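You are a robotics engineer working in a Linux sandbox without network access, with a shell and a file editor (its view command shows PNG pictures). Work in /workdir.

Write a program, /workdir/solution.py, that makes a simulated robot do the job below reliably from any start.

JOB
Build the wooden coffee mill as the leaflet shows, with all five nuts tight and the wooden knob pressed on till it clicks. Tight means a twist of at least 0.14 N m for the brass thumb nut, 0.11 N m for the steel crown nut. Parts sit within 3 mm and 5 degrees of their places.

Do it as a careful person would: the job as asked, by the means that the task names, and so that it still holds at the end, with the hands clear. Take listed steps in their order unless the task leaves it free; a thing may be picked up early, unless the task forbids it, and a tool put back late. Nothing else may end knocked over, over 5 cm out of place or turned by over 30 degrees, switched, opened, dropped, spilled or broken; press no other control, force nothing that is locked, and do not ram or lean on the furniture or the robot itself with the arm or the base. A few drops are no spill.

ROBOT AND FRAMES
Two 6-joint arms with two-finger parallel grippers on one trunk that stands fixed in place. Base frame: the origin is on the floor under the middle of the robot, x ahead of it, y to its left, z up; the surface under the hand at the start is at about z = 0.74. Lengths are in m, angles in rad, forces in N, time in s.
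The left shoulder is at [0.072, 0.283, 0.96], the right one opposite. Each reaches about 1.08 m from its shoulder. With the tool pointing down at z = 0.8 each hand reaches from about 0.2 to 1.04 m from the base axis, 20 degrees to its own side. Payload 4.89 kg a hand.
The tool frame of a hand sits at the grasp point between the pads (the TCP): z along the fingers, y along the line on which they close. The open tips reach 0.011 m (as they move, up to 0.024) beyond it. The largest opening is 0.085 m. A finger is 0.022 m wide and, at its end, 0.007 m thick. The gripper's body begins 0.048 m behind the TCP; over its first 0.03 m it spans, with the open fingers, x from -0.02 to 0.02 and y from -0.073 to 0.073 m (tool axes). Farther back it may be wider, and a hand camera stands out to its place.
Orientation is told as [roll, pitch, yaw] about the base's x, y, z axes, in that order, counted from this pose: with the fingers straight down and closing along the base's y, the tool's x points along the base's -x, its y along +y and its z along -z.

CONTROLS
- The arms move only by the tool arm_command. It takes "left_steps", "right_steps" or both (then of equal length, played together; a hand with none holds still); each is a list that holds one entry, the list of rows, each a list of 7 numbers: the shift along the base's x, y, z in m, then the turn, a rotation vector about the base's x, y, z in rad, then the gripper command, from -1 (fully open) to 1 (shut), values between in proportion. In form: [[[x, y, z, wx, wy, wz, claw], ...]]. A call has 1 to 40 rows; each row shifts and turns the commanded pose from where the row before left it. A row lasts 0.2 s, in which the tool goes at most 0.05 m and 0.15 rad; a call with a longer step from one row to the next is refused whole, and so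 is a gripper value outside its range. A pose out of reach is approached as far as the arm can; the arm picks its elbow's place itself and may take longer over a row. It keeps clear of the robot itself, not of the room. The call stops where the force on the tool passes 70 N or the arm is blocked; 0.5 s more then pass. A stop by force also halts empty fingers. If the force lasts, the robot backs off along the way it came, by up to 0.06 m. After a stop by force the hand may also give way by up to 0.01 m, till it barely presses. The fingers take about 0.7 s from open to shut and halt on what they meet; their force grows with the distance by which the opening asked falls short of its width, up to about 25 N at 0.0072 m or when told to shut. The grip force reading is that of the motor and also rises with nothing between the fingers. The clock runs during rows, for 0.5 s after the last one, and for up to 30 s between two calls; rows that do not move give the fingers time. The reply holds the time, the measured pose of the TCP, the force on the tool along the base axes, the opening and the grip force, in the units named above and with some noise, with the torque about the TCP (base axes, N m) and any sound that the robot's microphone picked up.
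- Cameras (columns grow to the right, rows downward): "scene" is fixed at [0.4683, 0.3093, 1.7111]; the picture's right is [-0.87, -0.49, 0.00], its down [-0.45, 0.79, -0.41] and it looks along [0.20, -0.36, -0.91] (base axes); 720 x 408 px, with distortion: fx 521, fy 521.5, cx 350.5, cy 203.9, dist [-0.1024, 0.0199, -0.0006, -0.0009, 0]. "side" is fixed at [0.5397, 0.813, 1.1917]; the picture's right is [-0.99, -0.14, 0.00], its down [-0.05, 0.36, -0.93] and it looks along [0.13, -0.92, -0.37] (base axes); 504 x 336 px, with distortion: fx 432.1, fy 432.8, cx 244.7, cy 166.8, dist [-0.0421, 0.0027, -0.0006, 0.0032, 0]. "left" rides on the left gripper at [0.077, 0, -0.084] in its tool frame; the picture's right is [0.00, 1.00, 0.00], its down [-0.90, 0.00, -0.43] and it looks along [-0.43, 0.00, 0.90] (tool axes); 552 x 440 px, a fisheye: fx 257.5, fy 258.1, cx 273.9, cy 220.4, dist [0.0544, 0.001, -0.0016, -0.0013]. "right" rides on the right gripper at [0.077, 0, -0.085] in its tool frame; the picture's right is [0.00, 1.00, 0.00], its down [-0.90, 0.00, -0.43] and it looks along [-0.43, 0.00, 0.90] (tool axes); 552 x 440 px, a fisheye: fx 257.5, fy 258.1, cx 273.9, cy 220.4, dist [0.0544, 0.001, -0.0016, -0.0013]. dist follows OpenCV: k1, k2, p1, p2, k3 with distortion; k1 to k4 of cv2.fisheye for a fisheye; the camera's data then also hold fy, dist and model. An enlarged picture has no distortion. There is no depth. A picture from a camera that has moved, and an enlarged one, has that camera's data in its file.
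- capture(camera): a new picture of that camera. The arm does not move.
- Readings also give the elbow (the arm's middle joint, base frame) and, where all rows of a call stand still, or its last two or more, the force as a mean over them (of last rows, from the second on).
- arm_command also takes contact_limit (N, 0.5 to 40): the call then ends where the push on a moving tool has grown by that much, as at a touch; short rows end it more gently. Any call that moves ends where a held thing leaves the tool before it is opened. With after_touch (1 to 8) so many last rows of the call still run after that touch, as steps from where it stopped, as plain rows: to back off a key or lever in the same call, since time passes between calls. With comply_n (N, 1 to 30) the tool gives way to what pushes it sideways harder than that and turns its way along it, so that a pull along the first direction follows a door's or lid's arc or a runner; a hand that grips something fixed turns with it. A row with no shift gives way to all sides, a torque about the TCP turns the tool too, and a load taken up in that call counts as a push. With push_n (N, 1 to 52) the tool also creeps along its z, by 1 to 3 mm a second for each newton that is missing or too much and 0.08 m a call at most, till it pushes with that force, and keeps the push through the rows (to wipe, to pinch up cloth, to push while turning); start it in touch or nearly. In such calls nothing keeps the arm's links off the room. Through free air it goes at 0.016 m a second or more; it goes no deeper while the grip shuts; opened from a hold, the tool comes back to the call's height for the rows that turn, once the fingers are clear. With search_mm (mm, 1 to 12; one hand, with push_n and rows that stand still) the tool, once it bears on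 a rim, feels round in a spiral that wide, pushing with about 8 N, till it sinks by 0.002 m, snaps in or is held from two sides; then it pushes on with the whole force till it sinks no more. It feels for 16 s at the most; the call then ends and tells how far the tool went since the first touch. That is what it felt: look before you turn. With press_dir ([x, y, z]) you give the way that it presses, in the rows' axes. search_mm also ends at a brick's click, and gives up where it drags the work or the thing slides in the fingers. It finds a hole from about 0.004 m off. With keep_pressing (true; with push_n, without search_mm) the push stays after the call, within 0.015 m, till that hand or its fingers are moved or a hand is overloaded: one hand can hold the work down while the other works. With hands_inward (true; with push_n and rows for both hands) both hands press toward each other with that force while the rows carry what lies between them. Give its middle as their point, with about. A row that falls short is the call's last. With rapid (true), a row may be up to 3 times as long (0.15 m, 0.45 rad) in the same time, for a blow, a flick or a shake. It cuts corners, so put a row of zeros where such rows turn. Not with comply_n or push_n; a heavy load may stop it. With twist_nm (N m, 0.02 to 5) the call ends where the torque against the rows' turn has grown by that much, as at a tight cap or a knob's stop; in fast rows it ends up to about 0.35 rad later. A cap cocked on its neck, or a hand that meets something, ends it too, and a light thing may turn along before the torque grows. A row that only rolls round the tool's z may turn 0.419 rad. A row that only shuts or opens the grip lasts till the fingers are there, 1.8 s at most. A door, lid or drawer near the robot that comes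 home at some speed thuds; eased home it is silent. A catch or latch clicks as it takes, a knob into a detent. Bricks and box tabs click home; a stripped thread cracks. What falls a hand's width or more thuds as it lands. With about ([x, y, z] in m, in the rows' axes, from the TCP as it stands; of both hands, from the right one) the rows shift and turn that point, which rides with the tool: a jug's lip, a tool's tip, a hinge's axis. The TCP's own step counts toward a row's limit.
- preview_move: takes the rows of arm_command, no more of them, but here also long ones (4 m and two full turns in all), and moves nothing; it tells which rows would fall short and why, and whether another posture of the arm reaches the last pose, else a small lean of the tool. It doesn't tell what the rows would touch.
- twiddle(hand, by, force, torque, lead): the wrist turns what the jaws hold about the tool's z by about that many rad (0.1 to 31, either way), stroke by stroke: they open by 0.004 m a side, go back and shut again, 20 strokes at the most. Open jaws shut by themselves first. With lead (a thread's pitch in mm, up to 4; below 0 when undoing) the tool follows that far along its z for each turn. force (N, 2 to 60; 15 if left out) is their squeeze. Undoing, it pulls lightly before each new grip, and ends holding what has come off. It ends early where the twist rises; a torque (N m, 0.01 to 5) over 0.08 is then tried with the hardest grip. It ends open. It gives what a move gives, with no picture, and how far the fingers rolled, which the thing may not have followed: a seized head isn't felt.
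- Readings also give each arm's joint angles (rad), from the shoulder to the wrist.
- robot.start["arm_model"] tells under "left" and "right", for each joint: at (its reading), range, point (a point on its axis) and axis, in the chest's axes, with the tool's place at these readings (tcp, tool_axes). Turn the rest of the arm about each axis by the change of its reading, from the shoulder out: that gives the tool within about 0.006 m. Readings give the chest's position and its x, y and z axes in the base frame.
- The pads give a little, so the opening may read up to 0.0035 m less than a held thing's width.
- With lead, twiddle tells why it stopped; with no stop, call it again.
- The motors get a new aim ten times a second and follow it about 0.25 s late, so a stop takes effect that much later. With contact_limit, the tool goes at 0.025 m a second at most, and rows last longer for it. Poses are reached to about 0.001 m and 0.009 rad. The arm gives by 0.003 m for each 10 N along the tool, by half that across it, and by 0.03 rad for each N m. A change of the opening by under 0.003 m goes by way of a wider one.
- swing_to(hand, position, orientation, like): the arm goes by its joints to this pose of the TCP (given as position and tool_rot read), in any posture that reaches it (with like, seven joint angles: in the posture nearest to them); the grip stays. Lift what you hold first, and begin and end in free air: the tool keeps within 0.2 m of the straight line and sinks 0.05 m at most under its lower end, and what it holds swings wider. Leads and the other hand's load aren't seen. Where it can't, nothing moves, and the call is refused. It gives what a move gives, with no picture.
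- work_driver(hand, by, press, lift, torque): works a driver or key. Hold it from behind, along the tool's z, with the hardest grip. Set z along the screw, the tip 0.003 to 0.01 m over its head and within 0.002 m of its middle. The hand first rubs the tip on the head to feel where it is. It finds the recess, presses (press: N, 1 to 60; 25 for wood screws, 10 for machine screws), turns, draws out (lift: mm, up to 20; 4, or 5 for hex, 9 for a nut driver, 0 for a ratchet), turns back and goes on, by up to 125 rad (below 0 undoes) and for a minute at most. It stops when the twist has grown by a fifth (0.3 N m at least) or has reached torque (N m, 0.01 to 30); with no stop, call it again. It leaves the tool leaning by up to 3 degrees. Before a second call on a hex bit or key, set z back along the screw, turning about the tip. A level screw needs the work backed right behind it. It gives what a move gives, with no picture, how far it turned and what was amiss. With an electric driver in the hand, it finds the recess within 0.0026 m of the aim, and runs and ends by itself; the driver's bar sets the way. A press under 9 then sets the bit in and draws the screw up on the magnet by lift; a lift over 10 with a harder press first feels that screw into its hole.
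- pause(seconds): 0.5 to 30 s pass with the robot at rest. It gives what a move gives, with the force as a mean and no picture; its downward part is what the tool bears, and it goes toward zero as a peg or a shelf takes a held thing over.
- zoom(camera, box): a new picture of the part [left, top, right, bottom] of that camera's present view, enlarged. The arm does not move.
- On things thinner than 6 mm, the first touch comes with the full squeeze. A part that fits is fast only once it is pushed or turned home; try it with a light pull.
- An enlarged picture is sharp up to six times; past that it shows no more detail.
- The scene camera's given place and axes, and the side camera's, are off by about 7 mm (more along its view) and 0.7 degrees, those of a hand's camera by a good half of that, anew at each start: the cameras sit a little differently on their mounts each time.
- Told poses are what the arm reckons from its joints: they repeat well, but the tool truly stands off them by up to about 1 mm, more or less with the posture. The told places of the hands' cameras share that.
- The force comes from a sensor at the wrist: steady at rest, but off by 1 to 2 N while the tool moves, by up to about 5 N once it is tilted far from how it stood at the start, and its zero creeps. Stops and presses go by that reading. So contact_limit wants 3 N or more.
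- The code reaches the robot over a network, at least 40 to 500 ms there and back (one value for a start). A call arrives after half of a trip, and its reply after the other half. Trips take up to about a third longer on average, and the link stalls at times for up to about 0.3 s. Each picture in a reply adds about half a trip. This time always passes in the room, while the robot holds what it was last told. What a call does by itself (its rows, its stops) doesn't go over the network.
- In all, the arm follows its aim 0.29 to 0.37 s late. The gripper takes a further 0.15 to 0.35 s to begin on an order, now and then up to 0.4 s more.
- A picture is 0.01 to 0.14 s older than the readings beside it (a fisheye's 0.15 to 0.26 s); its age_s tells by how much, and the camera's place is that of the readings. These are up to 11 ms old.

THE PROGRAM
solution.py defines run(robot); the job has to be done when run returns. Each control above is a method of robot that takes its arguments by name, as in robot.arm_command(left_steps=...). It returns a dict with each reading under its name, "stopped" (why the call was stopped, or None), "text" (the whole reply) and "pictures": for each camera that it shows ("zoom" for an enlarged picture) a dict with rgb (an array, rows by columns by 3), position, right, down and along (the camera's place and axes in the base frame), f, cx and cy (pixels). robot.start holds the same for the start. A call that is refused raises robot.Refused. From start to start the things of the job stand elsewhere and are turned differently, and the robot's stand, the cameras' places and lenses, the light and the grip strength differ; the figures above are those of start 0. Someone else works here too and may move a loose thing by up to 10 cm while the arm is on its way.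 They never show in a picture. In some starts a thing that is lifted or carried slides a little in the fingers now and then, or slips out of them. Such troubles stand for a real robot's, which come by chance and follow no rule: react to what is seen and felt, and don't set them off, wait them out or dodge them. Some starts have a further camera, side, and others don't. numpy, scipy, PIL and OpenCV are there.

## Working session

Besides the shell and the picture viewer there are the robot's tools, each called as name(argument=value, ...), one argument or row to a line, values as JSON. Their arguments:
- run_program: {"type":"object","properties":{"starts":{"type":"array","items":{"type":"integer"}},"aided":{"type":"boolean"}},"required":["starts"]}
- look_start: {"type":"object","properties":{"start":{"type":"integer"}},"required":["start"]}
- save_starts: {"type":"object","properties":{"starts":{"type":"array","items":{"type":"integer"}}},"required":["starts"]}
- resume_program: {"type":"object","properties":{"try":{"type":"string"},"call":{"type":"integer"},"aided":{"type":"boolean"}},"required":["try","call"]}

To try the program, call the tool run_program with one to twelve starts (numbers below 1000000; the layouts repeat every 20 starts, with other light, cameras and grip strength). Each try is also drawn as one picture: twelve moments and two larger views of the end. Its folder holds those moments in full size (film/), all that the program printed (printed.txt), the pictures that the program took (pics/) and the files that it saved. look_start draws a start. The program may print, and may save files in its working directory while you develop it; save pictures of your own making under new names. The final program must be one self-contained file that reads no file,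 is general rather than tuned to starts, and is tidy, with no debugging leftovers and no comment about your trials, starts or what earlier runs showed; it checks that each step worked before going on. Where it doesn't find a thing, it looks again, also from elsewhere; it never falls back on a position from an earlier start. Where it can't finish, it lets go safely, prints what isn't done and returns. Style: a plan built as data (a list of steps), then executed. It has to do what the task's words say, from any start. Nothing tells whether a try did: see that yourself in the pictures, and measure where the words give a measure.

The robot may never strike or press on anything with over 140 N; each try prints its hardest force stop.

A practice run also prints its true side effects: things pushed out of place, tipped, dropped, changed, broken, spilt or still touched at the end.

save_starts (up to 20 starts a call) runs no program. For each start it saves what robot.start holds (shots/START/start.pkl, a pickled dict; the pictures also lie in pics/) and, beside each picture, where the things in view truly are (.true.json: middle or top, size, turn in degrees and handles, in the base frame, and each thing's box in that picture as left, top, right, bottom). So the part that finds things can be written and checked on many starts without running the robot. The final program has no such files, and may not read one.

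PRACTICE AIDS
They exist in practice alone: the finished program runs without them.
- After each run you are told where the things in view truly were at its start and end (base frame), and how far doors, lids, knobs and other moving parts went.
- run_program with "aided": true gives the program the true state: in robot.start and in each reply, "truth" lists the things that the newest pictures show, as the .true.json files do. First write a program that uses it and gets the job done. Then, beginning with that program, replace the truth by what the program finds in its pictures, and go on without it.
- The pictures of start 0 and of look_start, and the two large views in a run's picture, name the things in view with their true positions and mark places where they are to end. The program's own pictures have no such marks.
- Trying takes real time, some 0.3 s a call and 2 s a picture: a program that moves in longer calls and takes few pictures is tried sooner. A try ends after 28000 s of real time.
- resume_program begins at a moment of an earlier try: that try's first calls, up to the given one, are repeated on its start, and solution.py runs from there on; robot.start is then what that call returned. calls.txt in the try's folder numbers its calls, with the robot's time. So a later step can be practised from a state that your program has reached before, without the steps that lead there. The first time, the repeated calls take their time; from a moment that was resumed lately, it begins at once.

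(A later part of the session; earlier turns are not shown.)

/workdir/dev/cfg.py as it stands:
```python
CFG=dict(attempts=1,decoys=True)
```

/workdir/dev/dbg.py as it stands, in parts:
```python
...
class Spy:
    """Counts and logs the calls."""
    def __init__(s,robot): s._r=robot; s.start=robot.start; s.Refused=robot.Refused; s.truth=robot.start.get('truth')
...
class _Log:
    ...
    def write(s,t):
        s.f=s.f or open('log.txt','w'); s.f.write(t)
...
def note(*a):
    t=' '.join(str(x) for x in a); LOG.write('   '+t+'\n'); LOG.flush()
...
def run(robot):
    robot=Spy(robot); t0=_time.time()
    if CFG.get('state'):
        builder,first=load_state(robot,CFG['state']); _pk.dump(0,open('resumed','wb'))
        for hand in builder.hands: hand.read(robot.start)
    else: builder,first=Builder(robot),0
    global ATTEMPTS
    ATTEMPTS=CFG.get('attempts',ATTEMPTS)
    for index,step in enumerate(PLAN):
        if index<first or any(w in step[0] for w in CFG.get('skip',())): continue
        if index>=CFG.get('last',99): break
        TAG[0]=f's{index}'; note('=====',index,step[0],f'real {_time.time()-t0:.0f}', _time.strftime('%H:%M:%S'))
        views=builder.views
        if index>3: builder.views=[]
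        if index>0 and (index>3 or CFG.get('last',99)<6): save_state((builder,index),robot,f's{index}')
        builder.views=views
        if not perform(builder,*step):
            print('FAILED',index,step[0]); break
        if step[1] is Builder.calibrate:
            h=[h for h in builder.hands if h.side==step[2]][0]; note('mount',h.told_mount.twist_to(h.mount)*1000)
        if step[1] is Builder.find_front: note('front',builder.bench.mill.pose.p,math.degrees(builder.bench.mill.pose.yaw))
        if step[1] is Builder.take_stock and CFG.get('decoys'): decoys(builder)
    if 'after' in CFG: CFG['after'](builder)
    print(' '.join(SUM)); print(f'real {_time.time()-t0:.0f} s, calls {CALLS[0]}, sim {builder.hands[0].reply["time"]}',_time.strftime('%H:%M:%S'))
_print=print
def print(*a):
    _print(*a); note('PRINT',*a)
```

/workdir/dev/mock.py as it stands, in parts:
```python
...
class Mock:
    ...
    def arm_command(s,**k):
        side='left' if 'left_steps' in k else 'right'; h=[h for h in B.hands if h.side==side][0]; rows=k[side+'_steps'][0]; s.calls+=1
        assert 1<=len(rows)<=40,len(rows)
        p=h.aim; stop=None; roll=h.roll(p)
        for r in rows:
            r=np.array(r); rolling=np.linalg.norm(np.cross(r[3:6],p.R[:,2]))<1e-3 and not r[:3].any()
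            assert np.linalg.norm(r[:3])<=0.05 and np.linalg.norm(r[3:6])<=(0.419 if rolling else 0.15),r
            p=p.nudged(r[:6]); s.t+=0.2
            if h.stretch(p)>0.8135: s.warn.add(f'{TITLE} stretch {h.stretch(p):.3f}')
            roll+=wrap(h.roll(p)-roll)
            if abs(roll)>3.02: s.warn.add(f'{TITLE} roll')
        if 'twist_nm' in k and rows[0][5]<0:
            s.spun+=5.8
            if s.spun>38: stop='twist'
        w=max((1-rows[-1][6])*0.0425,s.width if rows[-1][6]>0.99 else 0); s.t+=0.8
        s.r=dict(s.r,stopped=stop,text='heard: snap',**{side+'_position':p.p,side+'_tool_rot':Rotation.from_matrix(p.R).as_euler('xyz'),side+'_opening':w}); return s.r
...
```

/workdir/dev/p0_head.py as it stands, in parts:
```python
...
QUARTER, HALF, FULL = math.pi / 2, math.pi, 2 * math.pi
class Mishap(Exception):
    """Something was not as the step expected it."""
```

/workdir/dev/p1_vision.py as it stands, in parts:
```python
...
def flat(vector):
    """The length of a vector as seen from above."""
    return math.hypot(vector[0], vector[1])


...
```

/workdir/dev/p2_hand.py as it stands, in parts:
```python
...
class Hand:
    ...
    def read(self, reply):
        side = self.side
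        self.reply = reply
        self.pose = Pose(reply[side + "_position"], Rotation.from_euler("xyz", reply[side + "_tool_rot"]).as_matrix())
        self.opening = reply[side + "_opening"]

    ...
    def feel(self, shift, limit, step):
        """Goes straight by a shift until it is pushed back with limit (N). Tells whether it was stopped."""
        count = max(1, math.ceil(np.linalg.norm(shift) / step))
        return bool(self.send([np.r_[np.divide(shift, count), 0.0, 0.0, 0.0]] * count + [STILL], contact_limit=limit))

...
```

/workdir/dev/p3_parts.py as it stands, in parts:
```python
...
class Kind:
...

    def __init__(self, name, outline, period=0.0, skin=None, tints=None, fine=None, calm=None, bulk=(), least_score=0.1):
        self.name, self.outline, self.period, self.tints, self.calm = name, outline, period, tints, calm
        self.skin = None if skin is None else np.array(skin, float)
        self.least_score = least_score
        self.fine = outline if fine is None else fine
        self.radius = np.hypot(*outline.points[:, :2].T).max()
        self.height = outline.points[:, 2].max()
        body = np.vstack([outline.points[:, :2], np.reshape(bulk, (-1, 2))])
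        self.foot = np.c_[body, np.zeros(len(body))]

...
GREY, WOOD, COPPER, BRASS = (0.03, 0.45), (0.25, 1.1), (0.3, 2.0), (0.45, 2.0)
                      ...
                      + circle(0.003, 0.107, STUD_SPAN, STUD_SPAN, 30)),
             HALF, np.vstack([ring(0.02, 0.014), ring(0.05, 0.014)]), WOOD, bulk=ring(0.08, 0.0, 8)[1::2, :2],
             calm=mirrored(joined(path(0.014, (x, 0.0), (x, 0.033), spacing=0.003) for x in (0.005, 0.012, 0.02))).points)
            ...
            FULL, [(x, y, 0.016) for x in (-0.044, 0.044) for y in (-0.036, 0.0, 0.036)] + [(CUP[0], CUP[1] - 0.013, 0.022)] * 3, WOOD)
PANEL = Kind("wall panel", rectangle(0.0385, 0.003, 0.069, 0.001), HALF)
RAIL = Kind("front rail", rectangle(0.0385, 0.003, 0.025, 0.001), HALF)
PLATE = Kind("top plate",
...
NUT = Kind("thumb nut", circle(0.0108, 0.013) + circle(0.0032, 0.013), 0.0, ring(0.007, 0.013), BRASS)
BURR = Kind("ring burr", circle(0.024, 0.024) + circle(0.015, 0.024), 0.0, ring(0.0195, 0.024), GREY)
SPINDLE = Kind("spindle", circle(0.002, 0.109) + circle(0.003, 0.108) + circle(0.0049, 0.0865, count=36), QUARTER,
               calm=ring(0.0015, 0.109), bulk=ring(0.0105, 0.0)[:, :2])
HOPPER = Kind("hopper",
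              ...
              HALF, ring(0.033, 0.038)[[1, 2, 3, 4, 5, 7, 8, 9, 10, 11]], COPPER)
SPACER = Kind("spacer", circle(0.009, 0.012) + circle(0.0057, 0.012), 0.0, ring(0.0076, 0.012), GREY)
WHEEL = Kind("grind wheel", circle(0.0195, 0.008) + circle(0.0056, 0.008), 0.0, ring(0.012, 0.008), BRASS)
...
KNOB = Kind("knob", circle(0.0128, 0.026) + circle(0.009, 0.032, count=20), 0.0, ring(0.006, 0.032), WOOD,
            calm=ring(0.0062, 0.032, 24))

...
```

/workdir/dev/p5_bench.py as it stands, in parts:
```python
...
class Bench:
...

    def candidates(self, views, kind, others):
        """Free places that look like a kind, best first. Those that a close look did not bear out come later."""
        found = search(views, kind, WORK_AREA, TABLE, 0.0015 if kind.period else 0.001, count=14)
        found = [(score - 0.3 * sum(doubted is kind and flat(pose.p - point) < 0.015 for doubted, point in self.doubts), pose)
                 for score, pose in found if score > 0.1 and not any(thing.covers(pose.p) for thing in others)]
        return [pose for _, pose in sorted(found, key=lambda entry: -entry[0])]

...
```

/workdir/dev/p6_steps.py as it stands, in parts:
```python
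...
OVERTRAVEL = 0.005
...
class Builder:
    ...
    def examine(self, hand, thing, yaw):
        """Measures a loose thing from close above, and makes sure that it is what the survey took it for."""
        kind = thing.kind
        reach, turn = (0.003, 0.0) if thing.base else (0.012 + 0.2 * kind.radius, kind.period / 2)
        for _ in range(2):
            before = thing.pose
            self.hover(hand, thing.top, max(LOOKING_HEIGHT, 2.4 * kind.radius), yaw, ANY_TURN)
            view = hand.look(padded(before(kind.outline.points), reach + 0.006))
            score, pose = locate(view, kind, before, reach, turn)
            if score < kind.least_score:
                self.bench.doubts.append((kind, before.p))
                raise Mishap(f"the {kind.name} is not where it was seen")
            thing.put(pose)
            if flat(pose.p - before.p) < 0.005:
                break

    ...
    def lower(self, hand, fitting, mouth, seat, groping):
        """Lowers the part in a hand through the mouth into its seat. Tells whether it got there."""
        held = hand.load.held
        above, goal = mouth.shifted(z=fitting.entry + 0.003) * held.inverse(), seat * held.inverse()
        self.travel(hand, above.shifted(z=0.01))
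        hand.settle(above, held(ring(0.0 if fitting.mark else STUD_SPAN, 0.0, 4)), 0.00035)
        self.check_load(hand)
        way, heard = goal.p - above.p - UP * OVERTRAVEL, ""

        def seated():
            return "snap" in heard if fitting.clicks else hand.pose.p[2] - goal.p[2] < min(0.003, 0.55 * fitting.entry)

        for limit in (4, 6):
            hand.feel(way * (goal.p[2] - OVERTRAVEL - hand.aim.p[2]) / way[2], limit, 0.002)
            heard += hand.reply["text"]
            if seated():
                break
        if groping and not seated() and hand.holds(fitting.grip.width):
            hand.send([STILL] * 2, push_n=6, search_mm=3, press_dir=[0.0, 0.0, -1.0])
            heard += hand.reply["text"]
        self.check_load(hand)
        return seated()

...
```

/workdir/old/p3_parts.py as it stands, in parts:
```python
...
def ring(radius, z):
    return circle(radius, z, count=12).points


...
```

```bash
cd /workdir; python3 - <<'E'
s=open('dev/p3_parts.py').read()
s=s.replace("""    def __init__(self, name, outline, period=0.0, skin=None, tints=None, fine=None, calm=None, bulk=(), least_score=0.1):""",
"""    def __init__(self, name, outline, period=0.0, skin=None, tints=None, fine=None, calm=None, bulk=(), least_score=0.55):""")
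s=s.replace("HALF, np.vstack([ring(0.02, 0.014), ring(0.05, 0.014)]), WOOD, bulk=ring(0.08, 0.0, 8)[1::2, :2],","HALF, np.vstack([ring(0.02, 0.014), ring(0.05, 0.014)]), WOOD, bulk=ring(0.08, 0.0, 8)[1::2, :2], least_score=0.25,")
s=s.replace("0.069, 0.001), HALF)","0.069, 0.001), HALF, least_score=0.28)").replace("0.025, 0.001), HALF)","0.025, 0.001), HALF, least_score=0.28)")
s=s.replace("bulk=ring(0.0105, 0.0)[:, :2])","bulk=ring(0.0105, 0.0)[:, :2], least_score=0.2)")
s=s.replace("ring(0.0195, 0.024), GREY)","ring(0.0195, 0.024), GREY, least_score=0.62)").replace("ring(0.0076, 0.012), GREY)","ring(0.0076, 0.012), GREY, least_score=0.62)")
s=s.replace("calm=ring(0.0062, 0.032, 24))","calm=ring(0.0062, 0.032, 24), least_score=0.45)")
open('dev/p3_parts.py','w').write(s)
s=open('dev/p5_bench.py').read()
s=s.replace("""        found = [(score - 0.3 * sum(doubted is kind and flat(pose.p - point) < 0.015 for doubted, point in self.doubts), pose)
                 for score, pose in found if""","""        found = [(score - 0.2 * self.doubted(kind, pose), pose)
                 for score, pose in found if""")
s=s.replace("""    def candidates(self""","""    def doubted(self, kind, pose):
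        \"\"\"How often a kind was sought at a place in vain.\"\"\"
        return sum(other is kind and flat(pose.p - point) < 0.015 for other, point in self.doubts)

    def candidates(self""")
open('dev/p5_bench.py','w').write(s)
s=open('dev/p6_steps.py').read()
s=s.replace("if score < kind.least_score:","if score < kind.least_score * 0.8 ** self.bench.doubted(kind, before):")
s=s.replace("""            hand.feel(way * (goal.p[2] - OVERTRAVEL - hand.aim.p[2]) / way[2], limit, 0.002)
            heard += hand.reply["text"]
""","""            touched = hand.feel(way * (goal.p[2] - OVERTRAVEL - hand.aim.p[2]) / way[2], limit, 0.002)
            heard += hand.reply["text"]
            if not touched and not fitting.clicks:
                raise Mishap(f"the {fitting.kind.name} meets no seat")
""")
open('dev/p6_steps.py','w').write(s)
s=open('dev/dbg.py').read()
s=s.replace("""    _print(*a); note('PRINT',*a)""","""    _print(*a); note('PRINT',*a)
    if ROBOT and ':' in str(a[0]) and str(a[0])[:4] in ('put ','tigh','pres','turn'):
        for cam in ('scene','side'):
            if cam in CAMS: cv2.imwrite(f'mishap_{CALLS[0]:04d}_{cam}.png',ROBOT[0].capture(camera=cam)['pictures'][cam]['rgb'][:,:,::-1])
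ROBOT=[]; CAMS=['scene']""").replace("robot=Spy(robot); t0=_time.time()","robot=Spy(robot); t0=_time.time(); ROBOT.append(robot); CAMS.extend(robot.start.get('pictures',{}))")
open('dev/dbg.py','w').write(s)
E
sed -i "s/if 'twist_nm' in k and rows\[0\]\[5\]<0:/if 'contact_limit' in k and R.width and h.load: stop='touch'\n        if 'twist_nm' in k and rows[0][5]<0:/" dev/mock.py; python3 dev/mock.py 2 | cut -c1-300; echo "CFG=dict(attempts=3)" > dev/cfg.py; dev/build.sh dbg cfg
```

```text
2 t=1245 calls=465 pics=138 llllllrrlrrlrlrrllr [('l', 0.0, 0.0, 0.0, 2.6, 'drawer')] ['the spindle in look off 0.00 h 0.22']
1448 solution.py
```

run_program(
  starts=[23],
)

```text
start 23: the program ran to its end; ended at 1705 s after 656 calls; force stops 0; side effects: none; picture: runs/024_start23/film.png
truly, at the start (base frame, m): mill frame middle [0.57, -0.083, 0.794], turned -90.0 degrees; grounds drawer middle [0.512, 0.101, 0.761], turned 71.0 degrees; mill wall panel middle [0.676, 0.12, 0.781], turned -105.0 degrees; mill wall panel middle [0.711, 0.11, 0.781], turned -105.0 degrees; mill wall panel middle [0.745, 0.101, 0.781], turned -105.0 degrees; mill front rail middle [0.641, 0.129, 0.759], turned -105.0 degrees; mill top plate middle [0.707, -0.085, 0.745], turned -92.0 degrees; steel ring burr middle [0.617, -0.264, 0.752], turned -75.0 degrees; burr spindle middle [0.724, 0.036, 0.806], turned -105.0 degrees; copper bean hopper middle [0.646, -0.398, 0.76], turned 7.0 degrees; steel spacer middle [0.722, -0.387, 0.746], turned -29.0 degrees; notched grind wheel middle [0.382, -0.183, 0.744], turned 55.0 degrees; black lock ring middle [0.433, -0.321, 0.744], turned -39.0 degrees; mill crank arm middle [0.535, -0.235, 0.753], turned -103.0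 degrees; brass thumb nut middle [0.383, 0.005, 0.746], turned 69.0 degrees; brass thumb nut middle [0.484, -0.42, 0.746], turned 69.0 degrees
truly, at the end (base frame, m): mill frame middle [0.567, -0.084, 0.794], turned -89.0 degrees; grounds drawer middle [0.554, -0.085, 0.775], turned -89.0 degrees; mill wall panel middle [0.568, -0.129, 0.789], turned -179.0 degrees; mill wall panel middle [0.612, -0.084, 0.789], turned 91.0 degrees; mill wall panel middle [0.566, -0.039, 0.789], turned -179.0 degrees; mill front rail middle [0.522, -0.085, 0.811], turned 91.0 degrees; mill top plate middle [0.566, -0.084, 0.829], turned -179.0 degrees; steel ring burr middle [0.567, -0.084, 0.83], turned -59.0 degrees; burr spindle middle [0.567, -0.085, 0.871], turned 96.0 degrees; copper bean hopper middle [0.567, -0.085, 0.854], turned 91.0 degrees; steel spacer middle [0.568, -0.085, 0.88], turned 45.0 degrees; notched grind wheel middle [0.568, -0.086, 0.89], turned 54.0 degrees; black lock ring middle [0.568, -0.086, 0.898], turned -26.0 degrees; mill crank arm middle [0.568, -0.118, 0.914], turned -89.0 degrees; brass thumb nut middle [0.612, -0.037, 0.84], turned 33.0 degrees; brass thumb nut middle [0.614, -0.129, 0.84], turned 106.0 degrees
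drawer:l0.2 panel:l-0.1 panel:l-0.1 panel:l-0.2 rail:l0.3 plate:r-0.4 nut:r-0.1 nut:r0.0 nut:r0.1 nut:r-0.3 burr:r-0.1 spindle:r-0.3 hopper:r0.2 spacer:r-0.1 wheel:r0.0 ring:r0.0 crank:r-0.7 nut:r-0.1 knob:r-0.9
real 2404 s, calls 656, sim 1615.0 22:15:19
```

```bash
cd /workdir; ls runs | tail -3; grep -v '^#\|  err' runs/024*/log.txt | sed -n '/===== 4/,$p' | grep -v 'cand \|choose' | cut -c1-150
```

```text
022_start35
023_start22
024_start23
   ===== 4 find the frame's front real 184 21:38:19
   locate frame v60 score 0.48 at [ 0.5694 -0.0834] yaw 90.4 moved [-0.1 -0.4] 0.1
   label -0.026
   label 0.478
   front [ 0.5694 -0.0834  0.74  ] -89.59888199370437
   ===== 5 put the drawer in real 215 21:38:50
   locate drawer v67 score 0.78 at [0.5122 0.1008] yaw 71.3 moved [19.2 -8.2] 178.5
   locate drawer v69 score 0.79 at [0.512  0.1009] yaw 71.3 moved [-0.1  0.1] 0.0
   locate drawer v73 score 0.79 at [0.5127 0.1008] yaw 71.3 moved [ 0.7 -0.1] 0.0
   locate posts v82 score 0.54 at [ 0.5695 -0.084 ] yaw -179.8 moved [ 0.  -0.6] -0.2
   LOWER drawer True off [ 0.1 -0.3  0.2]
   ===== 6 put the right wall in real 287 21:40:02
   locate rack v94 score 0.76 at [0.6928 0.1154] yaw -105.2 moved [0.3 0.4] 0.6
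   locate wall panel v96 score 0.56 at [0.6756 0.1191] yaw -105.2 moved [ 0.1 -1. ] 0.0
   locate posts v104 score 0.50 at [ 0.5698 -0.0829] yaw 0.3 moved [0.4 1.1] 0.1
   LOWER wall panel True off [-0.7 -0.7 -0.1]
   ===== 7 put the back wall in real 342 21:40:57
   locate rack v115 score 0.75 at [0.6921 0.1158] yaw -105.0 moved [-0.7  0.4] 0.2
   locate wall panel v117 score 0.60 at [0.7102 0.1097] yaw -105.0 moved [ 0.7 -1.4] 0.0
   locate posts v124 score 0.56 at [ 0.5698 -0.0833] yaw -89.8 moved [-0.  -0.4] -0.1
   LOWER wall panel True off [-0.1 -0.1 -0.1]
   ===== 8 put the left wall in real 396 21:41:51
   locate rack v136 score 0.73 at [0.6926 0.1155] yaw -105.1 moved [ 0.5 -0.3] -0.0
   locate wall panel v138 score 0.50 at [0.7452 0.1006] yaw -105.1 moved [ 0.4 -0.9] 0.0
   locate posts v145 score 0.54 at [ 0.5698 -0.083 ] yaw 0.3 moved [-0.   0.3] 0.1
   LOWER wall panel True off [ 0.3  0.1 -0.2]
   ===== 9 put the front rail in real 447 21:42:41
   locate rack v156 score 0.76 at [0.6932 0.1155] yaw -105.1 moved [ 0.6 -0. ] -0.1
   locate front rail v158 score 0.55 at [0.6405 0.1289] yaw -105.1 moved [-0.6 -0.6] 0.0
   locate posts v167 score 0.50 at [ 0.5699 -0.0832] yaw -89.7 moved [ 0.1 -0.2] 0.0
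   LOWER front rail True off [-0.2 -0.   0.3]
   ===== 10 put the top plate on real 495 21:43:30
   locate top plate v179 score 0.97 at [ 0.7074 -0.0855] yaw 88.5 moved [ 1.4 -1. ] -0.1
   locate posts v187 score 0.47 at [ 0.5695 -0.083 ] yaw 0.6 moved [-0.3  0.2] 0.3
   LOWER top plate True off [ 0.1  0.1 -0.4]
   ===== 11 put thumb nut 1 on its stud real 538 21:44:13
   locate thumb nut v198 score 0.95 at [ 0.4838 -0.4208] yaw 0.0 moved [-0.2 -0.8] 0.0
   locate mill v205 score 0.61 at [ 0.5689 -0.0834] yaw -89.4 moved [-0.6 -0.4] 0.1
   locate stud v206 score 0.47 at [ 0.6157 -0.1291] yaw 15.6 moved [ 0.3 -0.3] 0.0
   LOWER thumb nut True off [ 0.4  0.2 -0.1]
   ===== 12 tighten thumb nut 1 real 577 21:44:52
   locate mill v217 score 0.58 at [ 0.569  -0.0834] yaw -89.5 moved [ 0.1 -0. ] -0.1
   locate nut on its stud v218 score 0.57 at [ 0.6161 -0.1293] yaw 15.5 moved [ 0.4 -0.1] 0.0
   ===== 13 put thumb nut 3 on its stud real 763 21:47:58
   locate thumb nut v253 score 0.97 at [ 0.4794 -0.0623] yaw 0.0 moved [ 0.4 -0.3] 0.0
   locate mill v261 score 0.63 at [ 0.5698 -0.0831] yaw -89.6 moved [0.7 0.4] -0.2
   locate stud v262 score 0.52 at [ 0.5241 -0.0374] yaw 30.4 moved [ 0.6 -0. ] 0.0
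   LOWER thumb nut True off [-0.1  0.1  0. ]
   ===== 14 tighten thumb nut 3 real 816 21:48:50
   locate mill v275 score 0.61 at [ 0.5696 -0.0832] yaw -89.5 moved [-0.2 -0.1] 0.2
   locate nut on its stud v276 score 0.55 at [ 0.5243 -0.0375] yaw 30.5 moved [0.5 0.1] 0.0
   ===== 15 put thumb nut 2 on its stud real 1000 21:51:54
   locate thumb nut v311 score 0.93 at [0.3828 0.0048] yaw 0.0 moved [-0.2 -0.2] 0.0
   locate mill v318 score 0.65 at [ 0.5694 -0.0837] yaw -89.5 moved [-0.3 -0.5] -0.0
   locate stud v319 score 0.45 at [ 0.6157 -0.0377] yaw 30.5 moved [ 0.7 -0.4] 0.0
   LOWER thumb nut True off [-0.  -0.   0.1]
   ===== 16 tighten thumb nut 2 real 1047 21:52:41
   locate mill v329 score 0.63 at [ 0.5698 -0.0836] yaw -89.6 moved [0.5 0.1] -0.1
   locate nut on its stud v330 score 0.53 at [ 0.6158 -0.0377] yaw 30.4 moved [-0.5  0.1] 0.0
   ===== 17 put thumb nut 4 on its stud real 1214 21:55:29
   locate thumb nut v365 score 0.96 at [ 0.6475 -0.1944] yaw 0.0 moved [ 0.5 -0.4] 0.0
   locate mill v372 score 0.63 at [ 0.5689 -0.0826] yaw -89.7 moved [-0.9  0.9] -0.0
   locate stud v373 score 0.46 at [ 0.5236 -0.1289] yaw 15.3 moved [0.4 0. ] 0.0
   LOWER thumb nut True off [ 0.2 -0.3 -0.3]
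   ===== 18 tighten thumb nut 4 real 1253 21:56:08
   locate mill v384 score 0.62 at [ 0.5688 -0.0829] yaw -89.7 moved [-0.1 -0.3] -0.0
   locate nut on its stud v385 score 0.58 at [ 0.5238 -0.1295] yaw 15.3 moved [ 0.4 -0.4] 0.0
   ===== 19 put the ring burr in real 1460 21:59:35
   locate ring burr v425 score 0.92 at [ 0.6168 -0.2645] yaw 0.0 moved [ 0.8 -0.5] 0.0
   locate mill v433 score 0.47 at [ 0.5665 -0.0839] yaw -88.2 moved [-2.2 -1. ] 1.5
   locate hole in the plate v434 score 0.62 at [ 0.5664 -0.084 ] yaw 16.8 moved [-0.1 -0.1] 0.0
   LOWER ring burr True off [ 0.6 -0.4 -0.1]
   ===== 20 put the spindle in real 1518 22:00:33
   locate rack v446 score 0.81 at [0.6932 0.1155] yaw -104.8 moved [-0.1  0. ] 0.3
   locate spindle v448 score 0.46 at [0.7233 0.036 ] yaw -104.8 moved [-0.8 -0.9] 0.0
   locate mill v456 score 0.46 at [ 0.5664 -0.0837] yaw -88.2 moved [-0.1  0.2] -0.0
   locate burr's flange v457 score 0.57 at [ 0.5668 -0.0843] yaw -0.0 moved [ 0.4 -0.6] 0.0
   LOWER spindle True off [-0.1  0.1 -0.3]
   ===== 21 put the hopper on real 1566 22:01:21
   locate hopper v466 score 0.84 at [ 0.6456 -0.3988] yaw 7.4 moved [-0.4 -0.8] 0.6
   locate mill v473 score 0.48 at [ 0.5667 -0.0841] yaw -88.2 moved [ 0.2 -0.4] 0.1
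   locate spindle's tip v474 score 0.43 at [ 0.5673 -0.0841] yaw 91.8 moved [ 0.6 -0. ] 0.0
   LOWER hopper True off [ 0.9 -0.3  0.2]
   ===== 22 put the spacer on real 1627 22:02:22
   locate spacer v483 score 0.85 at [ 0.7219 -0.3873] yaw 0.0 moved [-0.1 -1.3] 0.0
   locate mill v491 score 0.45 at [ 0.5665 -0.0842] yaw -88.3 moved [-0.1 -0.1] -0.2
   locate spindle's tip v492 score 0.43 at [ 0.567 -0.084] yaw 16.7 moved [0.5 0.2] 0.0
   LOWER spacer True off [-0.   0.6 -0.1]
   ===== 23 put the grind wheel on real 1682 22:03:17
   locate grind wheel v501 score 0.84 at [ 0.3816 -0.1834] yaw 0.0 moved [-0.4 -0.4] 0.0
   locate mill v508 score 0.44 at [ 0.5663 -0.0841] yaw -88.3 moved [-0.2  0.1] 0.1
   locate spindle's tip v509 score 0.30 at [ 0.567  -0.0839] yaw 16.7 moved [0.7 0.2] 0.0
   LOWER grind wheel True off [0.2 0.2 0. ]
   ===== 24 put the lock ring on real 1725 22:04:00
   locate lock ring v519 score 0.83 at [ 0.4334 -0.3215] yaw 0.0 moved [0.4 0.5] 0.0
   locate mill v526 score 0.44 at [ 0.5666 -0.0841] yaw -88.3 moved [0.3 0. ] 0.0
   locate spindle's tip v527 score 0.38 at [ 0.5672 -0.0839] yaw 16.7 moved [0.7 0.2] 0.0
   LOWER lock ring True off [0.1 0.  0. ]
   ===== 25 put the crank on real 1760 22:04:35
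   locate crank v536 score 0.74 at [ 0.5425 -0.2044] yaw -103.2 moved [-0.   0.1] 1.3
   locate mill v544 score 0.40 at [ 0.567  -0.0836] yaw -88.3 moved [0.4 0.5] 0.0
   locate spindle's square v545 score 0.34 at [ 0.5675 -0.0835] yaw 86.9 moved [0.5 0.1] -3.1
   LOWER crank True off [ 0.3 -0.3 -0.7]
   ===== 26 put the crown nut on real 1812 22:05:27
   locate crown nut v554 score 0.75 at [ 0.4794 -0.2451] yaw 0.0 moved [ 0.4 -1.1] 0.0
   locate mill v562 score 0.42 at [ 0.5665 -0.0844] yaw -88.2 moved [-0.5 -0.8] 0.0
   locate spindle's thread v563 score 0.52 at [ 0.5672 -0.0833] yaw 16.8 moved [0.7 1.1] 0.0
   LOWER crown nut True off [-0.5 -0.4 -0.1]
   ===== 27 tighten the crown nut real 1859 22:06:13
   locate mill v573 score 0.42 at [ 0.5662 -0.0844] yaw -88.2 moved [-0.3  0. ] -0.0
   locate crown nut on the spindle v574 score 0.41 at [ 0.5671 -0.0839] yaw 16.8 moved [ 0.1 -0.7] 0.0
   ===== 28 press the knob on real 2249 22:12:44
   locate knob v622 score 0.68 at [ 0.4388 -0.0896] yaw 0.0 moved [-0.2 -0.6] 0.0
   locate mill v630 score 0.46 at [ 0.5669 -0.0841] yaw -88.2 moved [0.6 0.3] 0.0
   locate crank's pin v631 score 0.60 at [ 0.5707 -0.0185] yaw 26.9 moved [-0.2  0.5] 0.0
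   LOWER knob True off [ 0.6  0.8 -0.9]
   ===== 29 turn the crank to the side real 2320 22:13:55
   locate mill v643 score 0.43 at [ 0.5668 -0.0844] yaw -88.3 moved [-0.1 -0.3] -0.1
   locate knob on the crank v644 score 0.55 at [ 0.5704 -0.0177] yaw 26.8 moved [-0.3  1.2] 0.0
   locate mill v654 score 0.41 at [ 0.5659 -0.0837] yaw -88.2 moved [-0.9  0.7] 0.1
   locate knob on the crank v655 score 0.50 at [ 0.5689 -0.1523] yaw -148.3 moved [-0.  -2.2] 0.0
   ===== 30 stand clear real 2401 22:15:15
   PRINT drawer:l0.2 panel:l-0.1 panel:l-0.1 panel:l-0.2 rail:l0.3 plate:r-0.4 nut:r-0.1 nut:r0.0 nut:r0.1 nut:r-0.3 burr:r-0.1 spindle:r-0.3 hopper:r
   PRINT real 2404 s, calls 656, sim 1615.0 22:15:19
```

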